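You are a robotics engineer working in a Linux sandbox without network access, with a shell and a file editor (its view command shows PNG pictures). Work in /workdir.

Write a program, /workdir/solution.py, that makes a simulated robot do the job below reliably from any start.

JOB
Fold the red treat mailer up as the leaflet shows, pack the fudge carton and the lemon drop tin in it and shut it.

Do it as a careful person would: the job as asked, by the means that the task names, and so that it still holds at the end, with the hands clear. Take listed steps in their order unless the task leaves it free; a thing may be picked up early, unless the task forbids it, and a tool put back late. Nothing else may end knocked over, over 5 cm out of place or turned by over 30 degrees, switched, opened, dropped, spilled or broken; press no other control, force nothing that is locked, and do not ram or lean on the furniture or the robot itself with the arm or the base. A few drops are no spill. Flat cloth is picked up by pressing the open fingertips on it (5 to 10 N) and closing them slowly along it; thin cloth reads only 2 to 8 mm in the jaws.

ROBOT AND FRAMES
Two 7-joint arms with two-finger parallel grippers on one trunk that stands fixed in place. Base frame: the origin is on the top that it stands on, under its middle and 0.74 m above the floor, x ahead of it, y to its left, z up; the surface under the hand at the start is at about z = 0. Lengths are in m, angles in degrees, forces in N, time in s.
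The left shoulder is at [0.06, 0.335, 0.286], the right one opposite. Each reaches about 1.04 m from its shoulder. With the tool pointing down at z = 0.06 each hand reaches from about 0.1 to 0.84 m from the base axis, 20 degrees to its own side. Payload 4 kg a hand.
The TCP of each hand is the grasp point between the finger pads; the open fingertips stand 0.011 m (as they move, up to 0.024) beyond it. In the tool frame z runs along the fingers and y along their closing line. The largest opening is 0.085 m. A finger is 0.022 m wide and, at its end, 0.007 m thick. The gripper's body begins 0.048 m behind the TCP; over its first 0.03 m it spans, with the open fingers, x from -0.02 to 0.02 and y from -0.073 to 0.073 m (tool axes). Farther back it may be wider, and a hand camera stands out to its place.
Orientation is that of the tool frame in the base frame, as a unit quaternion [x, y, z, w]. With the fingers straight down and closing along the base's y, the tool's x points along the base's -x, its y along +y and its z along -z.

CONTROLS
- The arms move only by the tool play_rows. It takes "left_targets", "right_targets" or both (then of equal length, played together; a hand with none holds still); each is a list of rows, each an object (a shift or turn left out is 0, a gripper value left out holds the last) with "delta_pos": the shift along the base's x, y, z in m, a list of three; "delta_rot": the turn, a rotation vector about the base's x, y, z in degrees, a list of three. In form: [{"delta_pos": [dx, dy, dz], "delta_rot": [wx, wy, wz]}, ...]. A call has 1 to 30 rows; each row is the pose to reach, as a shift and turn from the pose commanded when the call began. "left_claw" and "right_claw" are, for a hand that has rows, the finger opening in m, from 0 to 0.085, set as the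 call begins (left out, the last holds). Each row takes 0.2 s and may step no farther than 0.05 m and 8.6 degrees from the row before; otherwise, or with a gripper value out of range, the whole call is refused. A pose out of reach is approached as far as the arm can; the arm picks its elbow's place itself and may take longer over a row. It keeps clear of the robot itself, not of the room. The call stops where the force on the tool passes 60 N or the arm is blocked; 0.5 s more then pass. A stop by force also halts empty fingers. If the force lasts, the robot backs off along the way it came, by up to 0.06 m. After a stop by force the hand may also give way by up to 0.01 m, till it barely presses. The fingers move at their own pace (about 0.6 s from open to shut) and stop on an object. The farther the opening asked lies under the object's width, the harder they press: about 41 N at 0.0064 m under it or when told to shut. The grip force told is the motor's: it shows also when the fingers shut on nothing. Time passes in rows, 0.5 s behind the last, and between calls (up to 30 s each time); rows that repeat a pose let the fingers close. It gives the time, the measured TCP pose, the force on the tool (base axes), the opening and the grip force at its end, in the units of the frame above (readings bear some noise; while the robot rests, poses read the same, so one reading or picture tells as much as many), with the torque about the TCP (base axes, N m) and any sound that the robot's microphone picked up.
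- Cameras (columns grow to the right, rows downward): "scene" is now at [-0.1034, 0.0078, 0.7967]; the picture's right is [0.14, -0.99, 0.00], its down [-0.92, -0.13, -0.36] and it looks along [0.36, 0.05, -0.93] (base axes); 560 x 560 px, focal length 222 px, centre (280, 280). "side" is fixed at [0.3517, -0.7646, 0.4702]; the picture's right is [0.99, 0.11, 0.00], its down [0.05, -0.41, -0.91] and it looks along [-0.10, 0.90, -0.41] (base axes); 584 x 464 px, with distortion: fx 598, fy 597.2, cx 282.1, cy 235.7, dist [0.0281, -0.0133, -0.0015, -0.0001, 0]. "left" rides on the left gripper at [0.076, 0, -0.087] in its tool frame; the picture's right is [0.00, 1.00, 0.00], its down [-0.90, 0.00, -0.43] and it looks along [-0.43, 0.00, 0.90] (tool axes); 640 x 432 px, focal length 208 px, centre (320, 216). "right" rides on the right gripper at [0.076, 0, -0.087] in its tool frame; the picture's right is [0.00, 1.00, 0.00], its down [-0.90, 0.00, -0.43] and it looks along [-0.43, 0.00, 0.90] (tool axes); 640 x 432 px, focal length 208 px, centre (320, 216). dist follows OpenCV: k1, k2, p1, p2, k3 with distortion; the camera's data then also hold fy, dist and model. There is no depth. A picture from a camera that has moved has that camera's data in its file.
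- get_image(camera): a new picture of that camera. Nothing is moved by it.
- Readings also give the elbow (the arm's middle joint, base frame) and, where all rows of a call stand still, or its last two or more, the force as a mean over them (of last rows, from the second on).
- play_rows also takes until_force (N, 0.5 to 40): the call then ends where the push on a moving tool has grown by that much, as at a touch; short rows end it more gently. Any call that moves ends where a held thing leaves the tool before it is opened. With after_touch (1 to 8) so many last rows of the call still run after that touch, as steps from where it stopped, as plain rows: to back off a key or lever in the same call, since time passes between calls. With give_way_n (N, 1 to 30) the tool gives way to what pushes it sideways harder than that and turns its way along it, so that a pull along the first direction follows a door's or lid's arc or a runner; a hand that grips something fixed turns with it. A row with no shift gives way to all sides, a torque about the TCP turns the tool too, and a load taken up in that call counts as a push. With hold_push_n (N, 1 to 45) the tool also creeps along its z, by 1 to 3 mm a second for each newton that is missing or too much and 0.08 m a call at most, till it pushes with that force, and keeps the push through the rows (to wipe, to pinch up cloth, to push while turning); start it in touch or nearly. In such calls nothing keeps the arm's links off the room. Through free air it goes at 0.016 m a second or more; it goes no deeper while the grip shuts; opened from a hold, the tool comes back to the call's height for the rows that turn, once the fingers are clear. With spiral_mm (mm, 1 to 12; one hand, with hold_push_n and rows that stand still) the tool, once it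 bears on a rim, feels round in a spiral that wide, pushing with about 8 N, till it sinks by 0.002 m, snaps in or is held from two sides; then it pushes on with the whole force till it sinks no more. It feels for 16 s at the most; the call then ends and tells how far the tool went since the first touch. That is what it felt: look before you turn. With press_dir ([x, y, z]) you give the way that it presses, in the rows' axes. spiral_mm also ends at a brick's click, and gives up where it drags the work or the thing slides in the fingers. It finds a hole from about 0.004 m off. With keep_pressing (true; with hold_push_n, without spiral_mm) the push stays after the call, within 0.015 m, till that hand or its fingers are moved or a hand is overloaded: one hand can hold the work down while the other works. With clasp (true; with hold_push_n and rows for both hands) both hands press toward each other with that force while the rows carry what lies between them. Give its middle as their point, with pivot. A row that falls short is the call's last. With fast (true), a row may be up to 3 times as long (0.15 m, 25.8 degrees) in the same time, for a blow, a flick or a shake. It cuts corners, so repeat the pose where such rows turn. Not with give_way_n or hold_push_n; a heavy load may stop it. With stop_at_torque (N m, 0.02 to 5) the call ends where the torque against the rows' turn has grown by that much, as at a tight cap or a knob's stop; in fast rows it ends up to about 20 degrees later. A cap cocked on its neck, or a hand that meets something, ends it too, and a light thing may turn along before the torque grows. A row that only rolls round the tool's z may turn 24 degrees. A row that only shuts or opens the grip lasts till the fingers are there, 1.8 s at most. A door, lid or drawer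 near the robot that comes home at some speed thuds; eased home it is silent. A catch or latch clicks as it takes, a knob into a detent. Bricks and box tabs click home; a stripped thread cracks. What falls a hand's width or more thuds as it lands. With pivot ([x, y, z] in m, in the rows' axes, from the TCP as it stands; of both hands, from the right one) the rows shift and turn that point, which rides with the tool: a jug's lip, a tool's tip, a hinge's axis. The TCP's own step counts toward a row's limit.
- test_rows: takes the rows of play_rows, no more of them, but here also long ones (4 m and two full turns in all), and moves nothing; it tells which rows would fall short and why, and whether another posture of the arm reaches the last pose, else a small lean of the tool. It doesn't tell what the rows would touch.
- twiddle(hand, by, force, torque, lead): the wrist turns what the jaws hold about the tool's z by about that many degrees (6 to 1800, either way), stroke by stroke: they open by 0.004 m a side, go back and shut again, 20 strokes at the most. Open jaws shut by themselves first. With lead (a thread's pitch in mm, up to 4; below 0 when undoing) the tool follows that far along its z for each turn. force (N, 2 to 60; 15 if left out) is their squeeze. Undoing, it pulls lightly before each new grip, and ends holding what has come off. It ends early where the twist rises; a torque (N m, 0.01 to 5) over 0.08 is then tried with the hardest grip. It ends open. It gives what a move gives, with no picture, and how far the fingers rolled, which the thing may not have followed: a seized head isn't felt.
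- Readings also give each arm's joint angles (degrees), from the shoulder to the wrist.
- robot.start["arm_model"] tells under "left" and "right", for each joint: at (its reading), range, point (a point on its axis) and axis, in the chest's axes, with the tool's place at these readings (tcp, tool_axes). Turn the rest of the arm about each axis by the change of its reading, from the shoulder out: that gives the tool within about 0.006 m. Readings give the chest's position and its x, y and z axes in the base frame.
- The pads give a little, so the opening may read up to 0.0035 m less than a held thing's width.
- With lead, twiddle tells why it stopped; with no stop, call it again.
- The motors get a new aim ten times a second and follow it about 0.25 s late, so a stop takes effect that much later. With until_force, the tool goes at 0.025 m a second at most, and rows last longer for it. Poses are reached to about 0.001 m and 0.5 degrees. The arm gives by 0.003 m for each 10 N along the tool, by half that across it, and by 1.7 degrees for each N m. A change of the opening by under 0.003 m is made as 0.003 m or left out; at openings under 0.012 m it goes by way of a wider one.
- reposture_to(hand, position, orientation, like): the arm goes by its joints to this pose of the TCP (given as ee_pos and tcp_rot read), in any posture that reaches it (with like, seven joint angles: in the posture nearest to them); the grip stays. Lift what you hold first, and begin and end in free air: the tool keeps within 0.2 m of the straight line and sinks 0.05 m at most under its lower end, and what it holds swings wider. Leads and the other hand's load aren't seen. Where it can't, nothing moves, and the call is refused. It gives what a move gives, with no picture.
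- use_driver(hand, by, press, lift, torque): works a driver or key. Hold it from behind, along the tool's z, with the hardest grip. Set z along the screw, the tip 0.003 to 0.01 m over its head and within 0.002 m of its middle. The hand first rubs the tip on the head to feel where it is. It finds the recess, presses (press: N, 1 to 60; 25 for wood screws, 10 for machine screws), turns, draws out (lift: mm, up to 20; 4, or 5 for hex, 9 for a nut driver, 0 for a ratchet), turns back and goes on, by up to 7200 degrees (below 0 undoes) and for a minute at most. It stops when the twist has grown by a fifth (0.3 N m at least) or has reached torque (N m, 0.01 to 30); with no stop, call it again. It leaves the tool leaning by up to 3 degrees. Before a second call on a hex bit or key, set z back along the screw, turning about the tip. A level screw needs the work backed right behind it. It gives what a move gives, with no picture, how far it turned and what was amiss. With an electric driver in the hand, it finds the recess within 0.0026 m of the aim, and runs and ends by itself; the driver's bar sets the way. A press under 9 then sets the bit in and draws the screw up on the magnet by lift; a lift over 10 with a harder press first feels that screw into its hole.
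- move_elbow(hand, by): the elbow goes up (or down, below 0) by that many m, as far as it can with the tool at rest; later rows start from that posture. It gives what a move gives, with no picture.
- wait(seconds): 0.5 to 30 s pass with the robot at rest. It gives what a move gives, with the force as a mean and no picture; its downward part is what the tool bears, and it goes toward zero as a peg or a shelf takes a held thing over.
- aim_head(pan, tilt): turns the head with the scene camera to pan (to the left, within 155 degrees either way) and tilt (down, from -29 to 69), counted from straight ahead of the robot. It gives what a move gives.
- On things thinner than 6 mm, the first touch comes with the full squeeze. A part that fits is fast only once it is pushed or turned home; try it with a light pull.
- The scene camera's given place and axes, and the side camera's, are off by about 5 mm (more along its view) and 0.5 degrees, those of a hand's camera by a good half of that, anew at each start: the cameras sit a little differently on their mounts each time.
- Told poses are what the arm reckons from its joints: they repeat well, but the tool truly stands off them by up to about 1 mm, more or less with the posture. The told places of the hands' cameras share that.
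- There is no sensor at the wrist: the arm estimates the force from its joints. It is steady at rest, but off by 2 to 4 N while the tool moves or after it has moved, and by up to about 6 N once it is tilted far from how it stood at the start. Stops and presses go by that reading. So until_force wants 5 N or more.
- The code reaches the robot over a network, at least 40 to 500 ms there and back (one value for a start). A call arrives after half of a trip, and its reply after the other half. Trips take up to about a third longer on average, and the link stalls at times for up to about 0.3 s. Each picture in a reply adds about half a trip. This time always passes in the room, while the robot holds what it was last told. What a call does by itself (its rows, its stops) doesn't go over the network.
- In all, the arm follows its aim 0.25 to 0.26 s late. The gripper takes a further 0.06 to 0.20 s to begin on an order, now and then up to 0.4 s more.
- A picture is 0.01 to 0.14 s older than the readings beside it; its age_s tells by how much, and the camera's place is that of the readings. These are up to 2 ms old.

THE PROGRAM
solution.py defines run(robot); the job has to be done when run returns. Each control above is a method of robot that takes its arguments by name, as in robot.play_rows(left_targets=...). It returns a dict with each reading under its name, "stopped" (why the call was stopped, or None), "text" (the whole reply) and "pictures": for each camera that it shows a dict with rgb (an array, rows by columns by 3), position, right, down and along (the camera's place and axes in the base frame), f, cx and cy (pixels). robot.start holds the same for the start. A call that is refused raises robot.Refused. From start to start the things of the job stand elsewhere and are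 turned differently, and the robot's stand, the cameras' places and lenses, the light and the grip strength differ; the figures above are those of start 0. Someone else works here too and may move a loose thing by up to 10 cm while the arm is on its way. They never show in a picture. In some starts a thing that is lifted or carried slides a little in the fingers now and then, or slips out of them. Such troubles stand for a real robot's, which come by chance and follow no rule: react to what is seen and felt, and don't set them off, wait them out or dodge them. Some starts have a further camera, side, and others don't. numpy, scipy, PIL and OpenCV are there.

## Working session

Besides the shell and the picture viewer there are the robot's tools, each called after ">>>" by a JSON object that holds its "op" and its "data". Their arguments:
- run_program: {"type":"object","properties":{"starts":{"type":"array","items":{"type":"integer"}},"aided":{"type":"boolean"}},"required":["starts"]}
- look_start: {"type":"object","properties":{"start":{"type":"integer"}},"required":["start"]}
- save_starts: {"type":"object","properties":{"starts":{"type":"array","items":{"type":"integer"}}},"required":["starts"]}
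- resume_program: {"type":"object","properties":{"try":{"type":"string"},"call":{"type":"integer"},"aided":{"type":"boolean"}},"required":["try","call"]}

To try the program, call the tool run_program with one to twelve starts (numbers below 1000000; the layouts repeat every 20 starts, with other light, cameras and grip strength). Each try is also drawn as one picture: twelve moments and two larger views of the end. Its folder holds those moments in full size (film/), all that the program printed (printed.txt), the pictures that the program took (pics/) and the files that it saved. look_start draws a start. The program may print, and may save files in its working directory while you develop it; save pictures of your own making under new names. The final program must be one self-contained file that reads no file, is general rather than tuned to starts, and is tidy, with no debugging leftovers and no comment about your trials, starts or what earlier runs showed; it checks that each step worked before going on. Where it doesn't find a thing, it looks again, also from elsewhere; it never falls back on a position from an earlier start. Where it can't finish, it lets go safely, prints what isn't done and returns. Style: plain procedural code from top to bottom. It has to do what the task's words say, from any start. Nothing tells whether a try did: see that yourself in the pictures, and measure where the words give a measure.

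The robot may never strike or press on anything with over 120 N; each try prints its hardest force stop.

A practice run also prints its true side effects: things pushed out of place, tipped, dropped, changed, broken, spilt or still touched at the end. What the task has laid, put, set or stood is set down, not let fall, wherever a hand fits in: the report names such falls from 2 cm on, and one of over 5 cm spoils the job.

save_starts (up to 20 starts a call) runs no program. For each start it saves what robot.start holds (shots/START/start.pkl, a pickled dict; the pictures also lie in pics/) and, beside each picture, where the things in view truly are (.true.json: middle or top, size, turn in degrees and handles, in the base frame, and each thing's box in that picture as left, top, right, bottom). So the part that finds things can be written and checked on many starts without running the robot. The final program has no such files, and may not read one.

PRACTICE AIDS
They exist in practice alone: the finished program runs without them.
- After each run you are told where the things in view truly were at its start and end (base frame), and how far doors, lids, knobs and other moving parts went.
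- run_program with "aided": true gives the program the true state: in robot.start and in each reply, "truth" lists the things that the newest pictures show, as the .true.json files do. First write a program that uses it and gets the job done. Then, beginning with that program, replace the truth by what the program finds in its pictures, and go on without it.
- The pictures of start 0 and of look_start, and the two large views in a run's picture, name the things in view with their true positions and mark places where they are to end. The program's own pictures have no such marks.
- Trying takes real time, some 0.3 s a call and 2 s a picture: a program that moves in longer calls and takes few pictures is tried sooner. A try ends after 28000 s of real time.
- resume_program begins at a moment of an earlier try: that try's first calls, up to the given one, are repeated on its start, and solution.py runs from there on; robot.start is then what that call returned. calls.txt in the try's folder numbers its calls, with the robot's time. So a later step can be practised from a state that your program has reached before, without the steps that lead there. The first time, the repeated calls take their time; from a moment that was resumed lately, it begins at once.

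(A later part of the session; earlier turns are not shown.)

>>> {"op": "run_program", "data": {"starts": [1,2,4,14,16,18,7,10], "aided": true}}

```text
start 1: the program ran to its end; ended at 468 s after 272 calls; force stops 0; side effects: treat box lid is still touched; treat box right dust is still touched; picture: runs/062_start1/film.png
truly, at the start (base frame, m): red treat mailer middle [0.201, -0.024, 0.002], turned -136.0 degrees; fudge carton middle [0.197, -0.305, 0.009], turned -114.0 degrees; red treat mailer inside top [0.204, -0.027, 0.003], turned -136.0 degrees; lemon drop tin middle [0.383, -0.338, 0.009], turned -173.0 degrees; red treat mailer left lid wing middle [0.387, -0.068, 0.002], turned to 0.0 degrees (shut 90.0, open 0.0); red treat mailer left back ear middle [0.337, -0.003, 0.002], turned to 0.0 degrees (shut 90.0, open 0.0); red treat mailer lid middle [0.312, -0.139, 0.002], turned to -0.0 degrees (shut 90.0, open 0.0); mailer leaflet middle [0.623, -0.082, 0.133], turned -84.0 degrees; red treat mailer back wall middle [0.257, -0.082, 0.002], turned to -0.0 degrees (shut 90.0, open 0.0); red treat mailer tuck flap middle [0.364, -0.193, 0.002], turned to -0.0 degrees (shut 90.0, open 0.0); red treat mailer left outer wall middle [0.29, 0.061, 0.002], turned to -0.0 degrees (shut 90.0, open 0.0); red treat mailer left wall top middle [0.313, 0.083, 0.002], turned to -0.0 degrees (shut 90.0, open 0.0); red treat mailer left inner wall middle [0.335, 0.105, 0.002], turned to -0.0 degrees (shut 90.0, open 0.0); red treat mailer right lid wing middle [0.238, -0.211, 0.002], turned to 0.0 degrees (shut 90.0, open 0.0); red treat mailer left front ear middle [0.227, 0.111, 0.002], turned to -0.0 degrees (shut 90.0, open 0.0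); red treat mailer right back ear middle [0.176, -0.159, 0.002], turned to 0.0 degrees (shut 90.0, open 0.0)
truly, at the end (base frame, m): red treat mailer middle [0.426, -0.056, 0.026], turned 65.0 degrees; fudge carton middle [0.464, -0.36, 0.009], turned -179.0 degrees; red treat mailer inside top [0.422, -0.055, 0.026], turned 65.0 degrees; lemon drop tin middle [0.383, -0.338, 0.009], turned -173.0 degrees; red treat mailer right lid wing middle [0.385, 0.076, 0.103], turned to -0.1 degrees (shut 90.0, open 0.0); red treat mailer left front ear middle [0.402, -0.145, 0.063], turned to 89.4 degrees (shut 90.0, open 0.0); red treat mailer tuck flap middle [0.331, -0.013, 0.171], turned to 50.0 degrees (shut 90.0, open 0.0); red treat mailer lid middle [0.342, -0.018, 0.103], turned to -1.4 degrees (shut 90.0, open 0.0); red treat mailer right wall top middle [0.443, 0.035, 0.079], turned to 94.2 degrees (shut 90.0, open 0.0); red treat mailer left wall top middle [0.367, -0.128, 0.078], turned to 93.0 degrees (shut 90.0, open 0.0); red treat mailer left outer wall middle [0.376, -0.136, 0.052], turned to 89.5 degrees (shut 90.0, open 0.0); red treat mailer left inner wall middle [0.379, -0.13, 0.053], turned to 86.3 degrees (shut 90.0, open 0.0); red treat mailer right inner wall middle [0.452, 0.027, 0.053], turned to 85.1 degrees (shut 90.0, open 0.0); red treat mailer right outer wall middle [0.455, 0.034, 0.053], turned to 89.5 degrees (shut 90.0, open 0.0); red treat mailer front wall middle [0.459, -0.071, 0.073], turned to 89.4 degrees (shut 90.0, open 0.0); red treat mailer back wall middle [0.373, -0.032, 0.031], turned to 89.5 degrees (shut 90.0, open 0.0)
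truly, parts that move: red treat mailer left lid wing turns from 90 (shut) to 0 (open) degrees: 0 at the start, -0.1 to 0.5 on the way, -0.1 at the end; red treat mailer left back ear turns from 90 (shut) to 0 (open) degrees: 0 at the start, -3.8 to 145.4 on the way, 89.4 at the end; red treat mailer lid turns from 90 (shut) to 0 (open) degrees: -0 at the start, -1.4 to 8.1 on the way, -1.4 at the end; red treat mailer back wall turns from 90 (shut) to 0 (open) degrees: -0 at the start, -0 to 137.2 on the way, 89.5 at the end; red treat mailer tuck flap turns from 90 (shut) to 0 (open) degrees: -0 at the start, -0 to 105.7 on the way, 50 at the end; red treat mailer left outer wall turns from 90 (shut) to 0 (open) degrees: -0 at the start, -0 to 90.5 on the way, 89.5 at the end; red treat mailer left wall top turns from 90 (shut) to 0 (open) degrees: -0 at the start, -0 to 99.1 on the way, 93 at the end; red treat mailer left inner wall turns from 90 (shut) to 0 (open) degrees: -0 at the start, -0 to 110.5 on the way, 86.3 at the end
GIVEUP the carton is not to be seen

start 2: the program ran to its end; ended at 36 s after 26 calls; force stops 0; side effects: none; picture: runs/062_start2/film.png
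truly, at the start (base frame, m): red treat mailer middle [0.272, -0.136, 0.002], turned 63.0 degrees; fudge carton middle [0.098, 0.208, 0.009], turned 16.0 degrees; red treat mailer inside top [0.269, -0.134, 0.003], turned 63.0 degrees; lemon drop tin middle [0.201, 0.141, 0.009], turned -149.0 degrees; red treat mailer right inner wall middle [0.358, 0.029, 0.002], turned to -0.0 degrees (shut 90.0, open 0.0); red treat mailer front wall middle [0.343, -0.173, 0.002], turned to 0.0 degrees (shut 90.0, open 0.0); red treat mailer right front ear middle [0.394, -0.073, 0.002], turned to -0.0 degrees (shut 90.0, open 0.0); red treat mailer right wall top middle [0.344, 0.001, 0.002], turned to -0.0 degrees (shut 90.0, open 0.0); red treat mailer right outer wall middle [0.329, -0.027, 0.002], turned to -0.0 degrees (shut 90.0, open 0.0); red treat mailer left front ear middle [0.291, -0.272, 0.002], turned to -0.0 degrees (shut 90.0, open 0.0); red treat mailer right back ear middle [0.254, 0.0, 0.002], turned to 0.0 degrees (shut 90.0, open 0.0); red treat mailer left outer wall middle [0.216, -0.245, 0.002], turned to -0.0 degrees (shut 90.0, open 0.0); red treat mailer right lid wing middle [0.178, 0.029, 0.002], turned to 0.0 degrees (shut 90.0, open 0.0); red treat mailer left wall top middle [0.201, -0.274, 0.002], turned to -0.0 degrees (shut 90.0, open 0.0); red treat mailer back wall middle [0.201, -0.099, 0.002], turned to -0.0 degrees (shut 90.0, open 0.0); red treat mailer left inner wall middle [0.186, -0.301, 0.002], turned to -0.0 degrees (shut 90.0, open 0.0)
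truly, at the end (base frame, m): red treat mailer middle [0.272, -0.136, 0.002], turned 63.0 degrees; fudge carton middle [0.098, 0.208, 0.009], turned 16.0 degrees; red treat mailer inside top [0.269, -0.134, 0.003], turned 63.0 degrees; lemon drop tin middle [0.201, 0.141, 0.009], turned -149.0 degrees; red treat mailer front wall middle [0.343, -0.173, 0.002], turned to 0.0 degrees (shut 90.0, open 0.0); red treat mailer right lid wing middle [0.178, 0.029, 0.002], turned to 0.0 degrees (shut 90.0, open 0.0); red treat mailer right front ear middle [0.394, -0.073, 0.002], turned to -0.0 degrees (shut 90.0, open 0.0); red treat mailer right outer wall middle [0.329, -0.027, 0.002], turned to -0.0 degrees (shut 90.0, open 0.0); red treat mailer left front ear middle [0.291, -0.272, 0.002], turned to -0.0 degrees (shut 90.0, open 0.0); red treat mailer back wall middle [0.201, -0.099, 0.002], turned to -0.0 degrees (shut 90.0, open 0.0); red treat mailer left outer wall middle [0.216, -0.245, 0.002], turned to -0.0 degrees (shut 90.0, open 0.0); red treat mailer right wall top middle [0.344, 0.001, 0.002], turned to -0.0 degrees (shut 90.0, open 0.0); red treat mailer tuck flap middle [0.064, -0.028, 0.002], turned to -0.0 degrees (shut 90.0, open 0.0); red treat mailer right back ear middle [0.254, 0.0, 0.002], turned to 0.0 degrees (shut 90.0, open 0.0); red treat mailer left wall top middle [0.201, -0.274, 0.002], turned to -0.0 degrees (shut 90.0, open 0.0); red treat mailer right inner wall middle [0.358, 0.029, 0.002], turned to -0.0 degrees (shut 90.0, open 0.0)
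truly, parts that move: red treat mailer right inner wall turns from 90 (shut) to 0 (open) degrees: -0 at the start, -0 to -0 on the way, -0 at the end; red treat mailer front wall turns from 90 (shut) to 0 (open) degrees: 0 at the start, 0 to 0 on the way, 0 at the end; red treat mailer right front ear turns from 90 (shut) to 0 (open) degrees: -0 at the start, -0 to -0 on the way, -0 at the end; red treat mailer right wall top turns from 90 (shut) to 0 (open) degrees: -0 at the start, -0 to -0 on the way, -0 at the end; red treat mailer right outer wall turns from 90 (shut) to 0 (open) degrees: -0 at the start, -0 to -0 on the way, -0 at the end; red treat mailer left front ear turns from 90 (shut) to 0 (open) degrees: -0 at the start, -0 to -0 on the way, -0 at the end; red treat mailer right back ear turns from 90 (shut) to 0 (open) degrees: 0 at the start, 0 to 0 on the way, 0 at the end; red treat mailer left outer wall turns from 90 (shut) to 0 (open) degrees: -0 at the start, -0 to -0 on the way, -0 at the end
GIVEUP the left hand does not get to its place

start 4: the program ran to its end; ended at 380 s after 237 calls; force stops 0; side effects: treat box left front ear is still touched; treat box lid is still touched; treat box right dust is still touched; picture: runs/062_start4/film.png
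truly, at the start (base frame, m): red treat mailer middle [0.285, -0.172, 0.002], turned 70.0 degrees; fudge carton middle [0.381, 0.161, 0.009], turned 78.0 degrees; red treat mailer inside top [0.281, -0.171, 0.003], turned 70.0 degrees; lemon drop tin middle [0.249, 0.097, 0.009], turned -16.0 degrees; red treat mailer left front ear middle [0.321, -0.305, 0.002], turned to -0.0 degrees (shut 90.0, open 0.0); red treat mailer front wall middle [0.36, -0.2, 0.002], turned to 0.0 degrees (shut 90.0, open 0.0); red treat mailer right inner wall middle [0.349, 0.003, 0.002], turned to -0.0 degrees (shut 90.0, open 0.0); red treat mailer right wall top middle [0.339, -0.027, 0.002], turned to -0.0 degrees (shut 90.0, open 0.0); red treat mailer right front ear middle [0.398, -0.094, 0.002], turned to -0.0 degrees (shut 90.0, open 0.0); red treat mailer right outer wall middle [0.327, -0.057, 0.002], turned to -0.0 degrees (shut 90.0, open 0.0); red treat mailer left outer wall middle [0.243, -0.287, 0.002], turned to -0.0 degrees (shut 90.0, open 0.0); red treat mailer left wall top middle [0.232, -0.317, 0.002], turned to -0.0 degrees (shut 90.0, open 0.0); red treat mailer left inner wall middle [0.221, -0.347, 0.002], turned to -0.0 degrees (shut 90.0, open 0.0); red treat mailer right back ear middle [0.25, -0.039, 0.002], turned to 0.0 degrees (shut 90.0, open 0.0); red treat mailer left back ear middle [0.172, -0.25, 0.002], turned to 0.0 degrees (shut 90.0, open 0.0); red treat mailer back wall middle [0.209, -0.144, 0.002], turned to -0.0 degrees (shut 90.0, open 0.0)
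truly, at the end (base frame, m): red treat mailer middle [0.41, 0.03, 0.002], turned 91.0 degrees; fudge carton middle [0.443, 0.32, 0.009], turned 180.0 degrees; red treat mailer inside top [0.406, 0.03, 0.003], turned 91.0 degrees; lemon drop tin middle [0.335, 0.32, 0.009], turned 33.0 degrees; red treat mailer right lid wing middle [0.358, 0.132, 0.11], turned to 0.8 degrees (shut 90.0, open 0.0); red treat mailer left front ear middle [0.439, -0.062, 0.028], turned to 83.3 degrees (shut 90.0, open 0.0); red treat mailer left lid wing middle [0.36, -0.074, 0.11], turned to -0.2 degrees (shut 90.0, open 0.0); red treat mailer left back ear middle [0.363, -0.083, 0.029], turned to 7.3 degrees (shut 90.0, open 0.0); red treat mailer left outer wall middle [0.412, -0.093, 0.002], turned to 0.0 degrees (shut 90.0, open 0.0); red treat mailer tuck flap middle [0.376, 0.029, 0.179], turned to 36.2 degrees (shut 90.0, open 0.0); red treat mailer lid middle [0.359, 0.029, 0.109], turned to 2.4 degrees (shut 90.0, open 0.0); red treat mailer left wall top middle [0.412, -0.125, 0.003], turned to 21.9 degrees (shut 90.0, open 0.0); red treat mailer front wall middle [0.46, 0.031, 0.03], turned to 92.7 degrees (shut 90.0, open 0.0); red treat mailer left inner wall middle [0.413, -0.154, 0.014], turned to -0.8 degrees (shut 90.0, open 0.0); red treat mailer back wall middle [0.358, 0.029, 0.031], turned to 88.9 degrees (shut 90.0, open 0.0); red treat mailer right back ear middle [0.359, 0.142, 0.029], turned to 4.6 degrees (shut 90.0, open 0.0)
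truly, parts that move: red treat mailer left front ear turns from 90 (shut) to 0 (open) degrees: -0 at the start, -27.9 to 152.3 on the way, 83.3 at the end; red treat mailer front wall turns from 90 (shut) to 0 (open) degrees: 0 at the start, 0 to 146.8 on the way, 92.7 at the end; red treat mailer right inner wall turns from 90 (shut) to 0 (open) degrees: -0 at the start, -0.9 to 11.5 on the way, -0.9 at the end; red treat mailer right wall top turns from 90 (shut) to 0 (open) degrees: -0 at the start, -0.4 to 21 on the way, 21 at the end; red treat mailer right front ear turns from 90 (shut) to 0 (open) degrees: -0 at the start, -27.9 to 166.9 on the way, 94.3 at the end; red treat mailer right outer wall turns from 90 (shut) to 0 (open) degrees: -0 at the start, -4 to 3.6 on the way, 3.6 at the end; red treat mailer left outer wall turns from 90 (shut) to 0 (open) degrees: -0 at the start, -5.2 to 4.2 on the way, 0 at the end; red treat mailer left wall top turns from 90 (shut) to 0 (open) degrees: -0 at the start, -0 to 22 on the way, 21.9 at the end
GIVEUP the right hand finds nothing to press on

start 14: the program ran to its end; ended at 397 s after 213 calls; force stops 0; side effects: treat box lid is still touched; treat box flap is still touched; treat box left back ear is still touched; picture: runs/062_start14/film.png
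truly, at the start (base frame, m): red treat mailer middle [0.362, -0.13, 0.002], turned 122.0 degrees; fudge carton middle [0.378, -0.386, 0.009], turned -95.0 degrees; red treat mailer inside top [0.359, -0.132, 0.003], turned 122.0 degrees; lemon drop tin middle [0.223, -0.417, 0.009], turned 44.0 degrees; mailer leaflet middle [0.639, -0.118, 0.133], turned -92.0 degrees; red treat mailer front wall middle [0.43, -0.087, 0.002], turned to 0.0 degrees (shut 90.0, open 0.0); red treat mailer left front ear middle [0.489, -0.183, 0.002], turned to -0.0 degrees (shut 90.0, open 0.0); red treat mailer right front ear middle [0.369, 0.007, 0.002], turned to -0.0 degrees (shut 90.0, open 0.0); red treat mailer left outer wall middle [0.428, -0.234, 0.002], turned to -0.0 degrees (shut 90.0, open 0.0); red treat mailer right outer wall middle [0.297, -0.027, 0.002], turned to -0.0 degrees (shut 90.0, open 0.0); red treat mailer left wall top middle [0.445, -0.261, 0.002], turned to -0.0 degrees (shut 90.0, open 0.0); red treat mailer back wall middle [0.294, -0.173, 0.002], turned to -0.0 degrees (shut 90.0, open 0.0); red treat mailer right wall top middle [0.279, 0.001, 0.002], turned to -0.0 degrees (shut 90.0, open 0.0); red treat mailer left inner wall middle [0.462, -0.287, 0.002], turned to -0.0 degrees (shut 90.0, open 0.0); red treat mailer left back ear middle [0.355, -0.267, 0.002], turned to 0.0 degrees (shut 90.0, open 0.0); red treat mailer right back ear middle [0.235, -0.077, 0.002], turned to 0.0 degrees (shut 90.0, open 0.0)
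truly, at the end (base frame, m): red treat mailer middle [0.442, 0.054, 0.009], turned 90.0 degrees; fudge carton middle [0.378, -0.386, 0.009], turned -95.0 degrees; red treat mailer inside top [0.438, 0.054, 0.01], turned 90.0 degrees; lemon drop tin middle [0.491, -0.36, 0.009], turned 67.0 degrees; red treat mailer left back ear middle [0.389, -0.048, 0.035], turned to 57.6 degrees (shut 90.0, open 0.0); red treat mailer left front ear middle [0.467, -0.035, 0.042], turned to 91.2 degrees (shut 90.0, open 0.0); red treat mailer left outer wall middle [0.441, -0.068, 0.01], turned to 1.5 degrees (shut 90.0, open 0.0); red treat mailer right lid wing middle [0.358, 0.158, 0.098], turned to 0.3 degrees (shut 90.0, open 0.0); red treat mailer tuck flap middle [0.36, 0.054, 0.173], turned to 2.7 degrees (shut 90.0, open 0.0); red treat mailer left wall top middle [0.441, -0.101, 0.011], turned to 0.1 degrees (shut 90.0, open 0.0); red treat mailer left lid wing middle [0.357, -0.049, 0.098], turned to 0.9 degrees (shut 90.0, open 0.0); red treat mailer lid middle [0.357, 0.055, 0.098], turned to 37.6 degrees (shut 90.0, open 0.0); red treat mailer left inner wall middle [0.441, -0.132, 0.012], turned to 0.1 degrees (shut 90.0, open 0.0); red treat mailer right back ear middle [0.393, 0.147, 0.037], turned to 82.7 degrees (shut 90.0, open 0.0); red treat mailer back wall middle [0.374, 0.054, 0.025], turned to 61.8 degrees (shut 90.0, open 0.0); red treat mailer front wall middle [0.49, 0.054, 0.045], turned to 87.3 degrees (shut 90.0, open 0.0)
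truly, parts that move: red treat mailer front wall turns from 90 (shut) to 0 (open) degrees: 0 at the start, 0 to 146.9 on the way, 87.3 at the end; red treat mailer left front ear turns from 90 (shut) to 0 (open) degrees: -0 at the start, -27.9 to 161.1 on the way, 91.2 at the end; red treat mailer right front ear turns from 90 (shut) to 0 (open) degrees: -0 at the start, -27.9 to 163.8 on the way, 92.5 at the end; red treat mailer left outer wall turns from 90 (shut) to 0 (open) degrees: -0 at the start, -0 to 1.8 on the way, 1.5 at the end; red treat mailer right outer wall turns from 90 (shut) to 0 (open) degrees: -0 at the start, -0.2 to 8.7 on the way, 8.6 at the end; red treat mailer left wall top turns from 90 (shut) to 0 (open) degrees: -0 at the start, -0 to 0.1 on the way, 0.1 at the end; red treat mailer back wall turns from 90 (shut) to 0 (open) degrees: -0 at the start, -0 to 131 on the way, 61.8 at the end; red treat mailer right wall top turns from 90 (shut) to 0 (open) degrees: -0 at the start, -0.7 to 0.1 on the way, -0.2 at the end
GIVEUP the right hand finds nothing to press on

start 16: the program ran to its end; ended at 366 s after 220 calls; force stops 0; side effects: treat box lid is still touched; treat box flap is still touched; treat box right dust is still touched; treat box left back ear is still touched; picture: runs/062_start16/film.png
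truly, at the start (base frame, m): red treat mailer middle [0.238, -0.101, 0.002], turned -118.0 degrees; fudge carton middle [0.434, -0.335, 0.009], turned 150.0 degrees; red treat mailer inside top [0.241, -0.103, 0.003], turned -118.0 degrees; lemon drop tin middle [0.207, -0.329, 0.009], turned 12.0 degrees; mailer leaflet middle [0.627, -0.093, 0.133], turned -93.0 degrees; red treat mailer left lid wing middle [0.427, -0.086, 0.002], turned to 0.0 degrees (shut 90.0, open 0.0); red treat mailer tuck flap middle [0.444, -0.212, 0.002], turned to -0.0 degrees (shut 90.0, open 0.0); red treat mailer left back ear middle [0.36, -0.04, 0.002], turned to 0.0 degrees (shut 90.0, open 0.0); red treat mailer lid middle [0.378, -0.177, 0.002], turned to -0.0 degrees (shut 90.0, open 0.0); red treat mailer right lid wing middle [0.329, -0.268, 0.002], turned to 0.0 degrees (shut 90.0, open 0.0); red treat mailer back wall middle [0.308, -0.139, 0.002], turned to -0.0 degrees (shut 90.0, open 0.0); red treat mailer left wall top middle [0.311, 0.035, 0.002], turned to -0.0 degrees (shut 90.0, open 0.0); red treat mailer left inner wall middle [0.326, 0.063, 0.002], turned to -0.0 degrees (shut 90.0, open 0.0); red treat mailer left outer wall middle [0.296, 0.007, 0.002], turned to -0.0 degrees (shut 90.0, open 0.0); red treat mailer right back ear middle [0.254, -0.237, 0.002], turned to 0.0 degrees (shut 90.0, open 0.0); red treat mailer right inner wall middle [0.149, -0.265, 0.002], turned to -0.0 degrees (shut 90.0, open 0.0)
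truly, at the end (base frame, m): red treat mailer middle [0.431, 0.04, 0.002], turned 90.0 degrees; fudge carton middle [0.434, -0.335, 0.009], turned 150.0 degrees; red treat mailer inside top [0.427, 0.04, 0.003], turned 90.0 degrees; lemon drop tin middle [0.335, -0.36, 0.009], turned 5.0 degrees; red treat mailer right lid wing middle [0.36, 0.144, 0.106], turned to 0.7 degrees (shut 90.0, open 0.0); red treat mailer left back ear middle [0.39, -0.053, 0.035], turned to 81.4 degrees (shut 90.0, open 0.0); red treat mailer left front ear middle [0.461, -0.049, 0.031], turned to 91.2 degrees (shut 90.0, open 0.0); red treat mailer left lid wing middle [0.359, -0.062, 0.106], turned to 0.1 degrees (shut 90.0, open 0.0); red treat mailer left outer wall middle [0.43, -0.082, 0.002], turned to 0.6 degrees (shut 90.0, open 0.0); red treat mailer tuck flap middle [0.361, 0.041, 0.181], turned to 3.0 degrees (shut 90.0, open 0.0); red treat mailer lid middle [0.359, 0.041, 0.106], turned to 21.6 degrees (shut 90.0, open 0.0); red treat mailer left wall top middle [0.43, -0.115, 0.003], turned to 1.0 degrees (shut 90.0, open 0.0); red treat mailer left inner wall middle [0.43, -0.146, 0.004], turned to 1.2 degrees (shut 90.0, open 0.0); red treat mailer right back ear middle [0.391, 0.134, 0.035], turned to 81.4 degrees (shut 90.0, open 0.0); red treat mailer front wall middle [0.484, 0.04, 0.031], turned to 87.2 degrees (shut 90.0, open 0.0); red treat mailer back wall middle [0.369, 0.041, 0.029], turned to 69.5 degrees (shut 90.0, open 0.0)
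truly, parts that move: red treat mailer left lid wing turns from 90 (shut) to 0 (open) degrees: 0 at the start, -7.1 to 0.3 on the way, 0.1 at the end; red treat mailer tuck flap turns from 90 (shut) to 0 (open) degrees: -0 at the start, -0 to 109.4 on the way, 3 at the end; red treat mailer left back ear turns from 90 (shut) to 0 (open) degrees: 0 at the start, -0.4 to 145.3 on the way, 81.4 at the end; red treat mailer lid turns from 90 (shut) to 0 (open) degrees: -0 at the start, -5.4 to 31.5 on the way, 21.6 at the end; red treat mailer right lid wing turns from 90 (shut) to 0 (open) degrees: 0 at the start, 0 to 1.2 on the way, 0.7 at the end; red treat mailer back wall turns from 90 (shut) to 0 (open) degrees: -0 at the start, -0 to 134.5 on the way, 69.5 at the end; red treat mailer left wall top turns from 90 (shut) to 0 (open) degrees: -0 at the start, -0 to 1.1 on the way, 1 at the end; red treat mailer left inner wall turns from 90 (shut) to 0 (open) degrees: -0 at the start, -0 to 1.2 on the way, 1.2 at the end
GIVEUP the right hand finds nothing to press on

start 18: the program ran to its end; ended at 205 s after 124 calls; force stops 0; side effects: none; picture: runs/062_start18/film.png
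truly, at the start (base frame, m): red treat mailer middle [0.546, 0.045, 0.002], turned 155.0 degrees; fudge carton middle [0.248, -0.135, 0.009], turned -148.0 degrees; red treat mailer inside top [0.545, 0.042, 0.003], turned 155.0 degrees; lemon drop tin middle [0.225, 0.217, 0.009], turned 30.0 degrees; red treat mailer right front ear middle [0.477, 0.164, 0.002], turned to -0.0 degrees (shut 90.0, open 0.0); mailer leaflet middle [0.48, -0.33, 0.133], turned 180.0 degrees; red treat mailer tuck flap middle [0.448, -0.168, 0.002], turned to -0.0 degrees (shut 90.0, open 0.0); red treat mailer lid middle [0.48, -0.099, 0.002], turned to -0.0 degrees (shut 90.0, open 0.0); red treat mailer right wall top middle [0.406, 0.11, 0.002], turned to -0.0 degrees (shut 90.0, open 0.0); red treat mailer right inner wall middle [0.377, 0.124, 0.002], turned to -0.0 degrees (shut 90.0, open 0.0); red treat mailer right outer wall middle [0.435, 0.097, 0.002], turned to -0.0 degrees (shut 90.0, open 0.0); red treat mailer right lid wing middle [0.386, -0.056, 0.002], turned to 0.0 degrees (shut 90.0, open 0.0); red treat mailer front wall middle [0.58, 0.118, 0.002], turned to 0.0 degrees (shut 90.0, open 0.0); red treat mailer left lid wing middle [0.573, -0.143, 0.002], turned to 0.0 degrees (shut 90.0, open 0.0); red treat mailer back wall middle [0.513, -0.028, 0.002], turned to -0.0 degrees (shut 90.0, open 0.0); red treat mailer right back ear middle [0.411, 0.021, 0.002], turned to 0.0 degrees (shut 90.0, open 0.0)
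truly, at the end (base frame, m): red treat mailer middle [0.316, -0.039, 0.018], turned 2.0 degrees; fudge carton middle [0.44, 0.362, 0.009], turned 0.0 degrees; red treat mailer inside top [0.316, -0.034, 0.018], turned 2.0 degrees; lemon drop tin middle [0.336, 0.361, 0.009], turned 72.0 degrees; red treat mailer tuck flap middle [0.31, 0.163, 0.064], turned to 64.7 degrees (shut 90.0, open 0.0); red treat mailer right lid wing middle [0.414, 0.118, 0.02], turned to 0.2 degrees (shut 90.0, open 0.0); red treat mailer lid middle [0.311, 0.115, 0.02], turned to 21.8 degrees (shut 90.0, open 0.0); red treat mailer right back ear middle [0.426, 0.042, 0.002], turned to 1.1 degrees (shut 90.0, open 0.0); red treat mailer back wall middle [0.314, 0.039, 0.002], turned to 17.5 degrees (shut 90.0, open 0.0); red treat mailer left lid wing middle [0.208, 0.112, 0.02], turned to 0.1 degrees (shut 90.0, open 0.0); red treat mailer right outer wall middle [0.439, -0.035, 0.018], turned to -0.1 degrees (shut 90.0, open 0.0); red treat mailer right wall top middle [0.471, -0.034, 0.017], turned to -1.4 degrees (shut 90.0, open 0.0); red treat mailer right front ear middle [0.43, -0.083, 0.061], turned to -13.0 degrees (shut 90.0, open 0.0); red treat mailer front wall middle [0.318, -0.082, 0.061], turned to 84.5 degrees (shut 90.0, open 0.0); red treat mailer right inner wall middle [0.503, -0.033, 0.017], turned to 1.3 degrees (shut 90.0, open 0.0); red treat mailer left front ear middle [0.206, -0.091, 0.061], turned to -13.0 degrees (shut 90.0, open 0.0)
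truly, parts that move: red treat mailer right front ear turns from 90 (shut) to 0 (open) degrees: -0 at the start, -27.9 to 0.1 on the way, -13 at the end; red treat mailer tuck flap turns from 90 (shut) to 0 (open) degrees: -0 at the start, -0 to 160.2 on the way, 64.7 at the end; red treat mailer lid turns from 90 (shut) to 0 (open) degrees: -0 at the start, -0 to 53.8 on the way, 21.8 at the end; red treat mailer right wall top turns from 90 (shut) to 0 (open) degrees: -0 at the start, -4.4 to 0.1 on the way, -1.4 at the end; red treat mailer right inner wall turns from 90 (shut) to 0 (open) degrees: -0 at the start, -0 to 3.8 on the way, 1.3 at the end; red treat mailer right outer wall turns from 90 (shut) to 0 (open) degrees: -0 at the start, -2.3 to 3.1 on the way, -0.1 at the end; red treat mailer right lid wing turns from 90 (shut) to 0 (open) degrees: 0 at the start, 0 to 0.2 on the way, 0.2 at the end; red treat mailer front wall turns from 90 (shut) to 0 (open) degrees: 0 at the start, 0 to 146.6 on the way, 84.5 at the end
GIVEUP a hand was stopped on its way: stopped in row 12 (right hand): the arm was blocked (upper arm on something outside); the commanded pose is now the measured one

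start 7: the program ran to its end; ended at 364 s after 227 calls; force stops 0; side effects: treat box left back ear is still touched; picture: runs/062_start7/film.png
truly, at the start (base frame, m): red treat mailer middle [0.375, 0.115, 0.002], turned 40.0 degrees; fudge carton middle [0.456, -0.075, 0.009], turned 88.0 degrees; red treat mailer inside top [0.372, 0.118, 0.003], turned 40.0 degrees; lemon drop tin middle [0.208, -0.129, 0.009], turned -114.0 degrees; red treat mailer right back ear middle [0.41, 0.248, 0.002], turned to 0.0 degrees (shut 90.0, open 0.0); red treat mailer right outer wall middle [0.468, 0.194, 0.002], turned to -0.0 degrees (shut 90.0, open 0.0); red treat mailer right wall top middle [0.493, 0.215, 0.002], turned to -0.0 degrees (shut 90.0, open 0.0); red treat mailer back wall middle [0.323, 0.177, 0.002], turned to -0.0 degrees (shut 90.0, open 0.0); red treat mailer right inner wall middle [0.517, 0.236, 0.002], turned to -0.0 degrees (shut 90.0, open 0.0); red treat mailer right lid wing middle [0.35, 0.304, 0.002], turned to 0.0 degrees (shut 90.0, open 0.0); red treat mailer right front ear middle [0.512, 0.128, 0.002], turned to -0.0 degrees (shut 90.0, open 0.0); mailer leaflet middle [0.669, 0.186, 0.133], turned -95.0 degrees; red treat mailer lid middle [0.272, 0.237, 0.002], turned to -0.0 degrees (shut 90.0, open 0.0); red treat mailer front wall middle [0.427, 0.054, 0.002], turned to 0.0 degrees (shut 90.0, open 0.0); red treat mailer left front ear middle [0.34, -0.018, 0.002], turned to -0.0 degrees (shut 90.0, open 0.0); red treat mailer left back ear middle [0.238, 0.103, 0.002], turned to 0.0 degrees (shut 90.0, open 0.0)
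truly, at the end (base frame, m): red treat mailer middle [0.454, 0.03, 0.002], turned 91.0 degrees; fudge carton middle [0.443, -0.32, 0.009], turned 1.0 degrees; red treat mailer inside top [0.45, 0.03, 0.003], turned 91.0 degrees; lemon drop tin middle [0.336, -0.32, 0.009], turned -166.0 degrees; red treat mailer left back ear middle [0.413, -0.071, 0.034], turned to 62.3 degrees (shut 90.0, open 0.0); red treat mailer right lid wing middle [0.354, 0.132, 0.098], turned to 0.3 degrees (shut 90.0, open 0.0); red treat mailer left front ear middle [0.485, -0.059, 0.03], turned to 91.6 degrees (shut 90.0, open 0.0); red treat mailer left lid wing middle [0.357, -0.074, 0.098], turned to -0.2 degrees (shut 90.0, open 0.0); red treat mailer left outer wall middle [0.455, -0.093, 0.002], turned to 0.7 degrees (shut 90.0, open 0.0); red treat mailer tuck flap middle [0.337, 0.029, 0.163], turned to 53.4 degrees (shut 90.0, open 0.0); red treat mailer left wall top middle [0.456, -0.125, 0.002], turned to 0.1 degrees (shut 90.0, open 0.0); red treat mailer lid middle [0.356, 0.029, 0.098], turned to -13.9 degrees (shut 90.0, open 0.0); red treat mailer back wall middle [0.393, 0.029, 0.029], turned to 70.6 degrees (shut 90.0, open 0.0); red treat mailer left inner wall middle [0.456, -0.156, 0.003], turned to 0.1 degrees (shut 90.0, open 0.0); red treat mailer right back ear middle [0.413, 0.123, 0.035], turned to 81.9 degrees (shut 90.0, open 0.0); red treat mailer front wall middle [0.507, 0.031, 0.03], turned to 87.4 degrees (shut 90.0, open 0.0)
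truly, parts that move: red treat mailer right back ear turns from 90 (shut) to 0 (open) degrees: 0 at the start, -1.4 to 146.1 on the way, 81.9 at the end; red treat mailer right outer wall turns from 90 (shut) to 0 (open) degrees: -0 at the start, -0.1 to 2.3 on the way, 0.1 at the end; red treat mailer right wall top turns from 90 (shut) to 0 (open) degrees: -0 at the start, -0.3 to 0.1 on the way, -0.2 at the end; red treat mailer back wall turns from 90 (shut) to 0 (open) degrees: -0 at the start, -0 to 134.7 on the way, 70.6 at the end; red treat mailer right inner wall turns from 90 (shut) to 0 (open) degrees: -0 at the start, -0 to 0.4 on the way, 0.2 at the end; red treat mailer right lid wing turns from 90 (shut) to 0 (open) degrees: 0 at the start, 0 to 0.3 on the way, 0.3 at the end; red treat mailer right front ear turns from 90 (shut) to 0 (open) degrees: -0 at the start, -27.9 to 162.2 on the way, 91.3 at the end; red treat mailer lid turns from 90 (shut) to 0 (open) degrees: -0 at the start, -13.9 to 8.2 on the way, -13.9 at the end
GIVEUP the right hand finds nothing to press on

start 10: the program ran to its end; ended at 58 s after 42 calls; force stops 0; side effects: none; picture: runs/062_start10/film.png
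truly, at the start (base frame, m): red treat mailer middle [0.386, 0.141, 0.002], turned 106.0 degrees; fudge carton middle [0.384, -0.13, 0.009], turned -89.0 degrees; red treat mailer inside top [0.382, 0.14, 0.003], turned 106.0 degrees; lemon drop tin middle [0.132, -0.115, 0.009], turned -180.0 degrees; red treat mailer left inner wall middle [0.438, -0.038, 0.002], turned to -0.0 degrees (shut 90.0, open 0.0); red treat mailer left wall top middle [0.429, -0.008, 0.002], turned to -0.0 degrees (shut 90.0, open 0.0); red treat mailer left outer wall middle [0.42, 0.023, 0.002], turned to -0.0 degrees (shut 90.0, open 0.0); red treat mailer left back ear middle [0.341, 0.011, 0.002], turned to 0.0 degrees (shut 90.0, open 0.0); mailer leaflet middle [0.638, 0.146, 0.133], turned -84.0 degrees; red treat mailer right front ear middle [0.431, 0.27, 0.002], turned to -0.0 degrees (shut 90.0, open 0.0); red treat mailer left front ear middle [0.493, 0.054, 0.002], turned to -0.0 degrees (shut 90.0, open 0.0); red treat mailer right outer wall middle [0.353, 0.258, 0.002], turned to -0.0 degrees (shut 90.0, open 0.0); red treat mailer right wall top middle [0.344, 0.29, 0.002], turned to -0.0 degrees (shut 90.0, open 0.0); red treat mailer front wall middle [0.463, 0.163, 0.002], turned to 0.0 degrees (shut 90.0, open 0.0); red treat mailer right inner wall middle [0.335, 0.32, 0.002], turned to -0.0 degrees (shut 90.0, open 0.0); red treat mailer left lid wing middle [0.261, -0.002, 0.002], turned to 0.0 degrees (shut 90.0, open 0.0)
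truly, at the end (base frame, m): red treat mailer middle [0.386, 0.141, 0.002], turned 106.0 degrees; fudge carton middle [0.439, -0.32, 0.009], turned -180.0 degrees; red treat mailer inside top [0.382, 0.14, 0.003], turned 106.0 degrees; lemon drop tin middle [0.334, -0.32, 0.009], turned 112.0 degrees; red treat mailer back wall middle [0.309, 0.118, 0.002], turned to -0.0 degrees (shut 90.0, open 0.0); red treat mailer right back ear middle [0.279, 0.227, 0.002], turned to 0.0 degrees (shut 90.0, open 0.0); red treat mailer right outer wall middle [0.353, 0.258, 0.002], turned to -0.0 degrees (shut 90.0, open 0.0); red treat mailer lid middle [0.233, 0.097, 0.002], turned to -0.0 degrees (shut 90.0, open 0.0); red treat mailer right lid wing middle [0.204, 0.196, 0.002], turned to 0.0 degrees (shut 90.0, open 0.0); red treat mailer front wall middle [0.463, 0.163, 0.002], turned to 0.0 degrees (shut 90.0, open 0.0); red treat mailer left back ear middle [0.341, 0.011, 0.002], turned to 0.0 degrees (shut 90.0, open 0.0); red treat mailer right wall top middle [0.344, 0.29, 0.002], turned to -0.0 degrees (shut 90.0, open 0.0); red treat mailer left outer wall middle [0.42, 0.023, 0.002], turned to -0.0 degrees (shut 90.0, open 0.0); red treat mailer right front ear middle [0.431, 0.27, 0.002], turned to -0.0 degrees (shut 90.0, open 0.0); red treat mailer left lid wing middle [0.261, -0.002, 0.002], turned to 0.0 degrees (shut 90.0, open 0.0); red treat mailer right inner wall middle [0.335, 0.32, 0.002], turned to -0.0 degrees (shut 90.0, open 0.0)
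truly, parts that move: red treat mailer left inner wall turns from 90 (shut) to 0 (open) degrees: -0 at the start, -0 to -0 on the way, -0 at the end; red treat mailer left wall top turns from 90 (shut) to 0 (open) degrees: -0 at the start, -0 to -0 on the way, -0 at the end; red treat mailer left outer wall turns from 90 (shut) to 0 (open) degrees: -0 at the start, -0 to -0 on the way, -0 at the end; red treat mailer left back ear turns from 90 (shut) to 0 (open) degrees: 0 at the start, 0 to 0 on the way, 0 at the end; red treat mailer right front ear turns from 90 (shut) to 0 (open) degrees: -0 at the start, -0 to -0 on the way, -0 at the end; red treat mailer left front ear turns from 90 (shut) to 0 (open) degrees: -0 at the start, -0 to -0 on the way, -0 at the end; red treat mailer right outer wall turns from 90 (shut) to 0 (open) degrees: -0 at the start, -0 to -0 on the way, -0 at the end; red treat mailer right wall top turns from 90 (shut) to 0 (open) degrees: -0 at the start, -0 to -0 on the way, -0 at the end
GIVEUP a hand was stopped on its way: stopped in row 13 (right hand): the arm was blocked (hand on something outside); the commanded pose is now the measured one
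```

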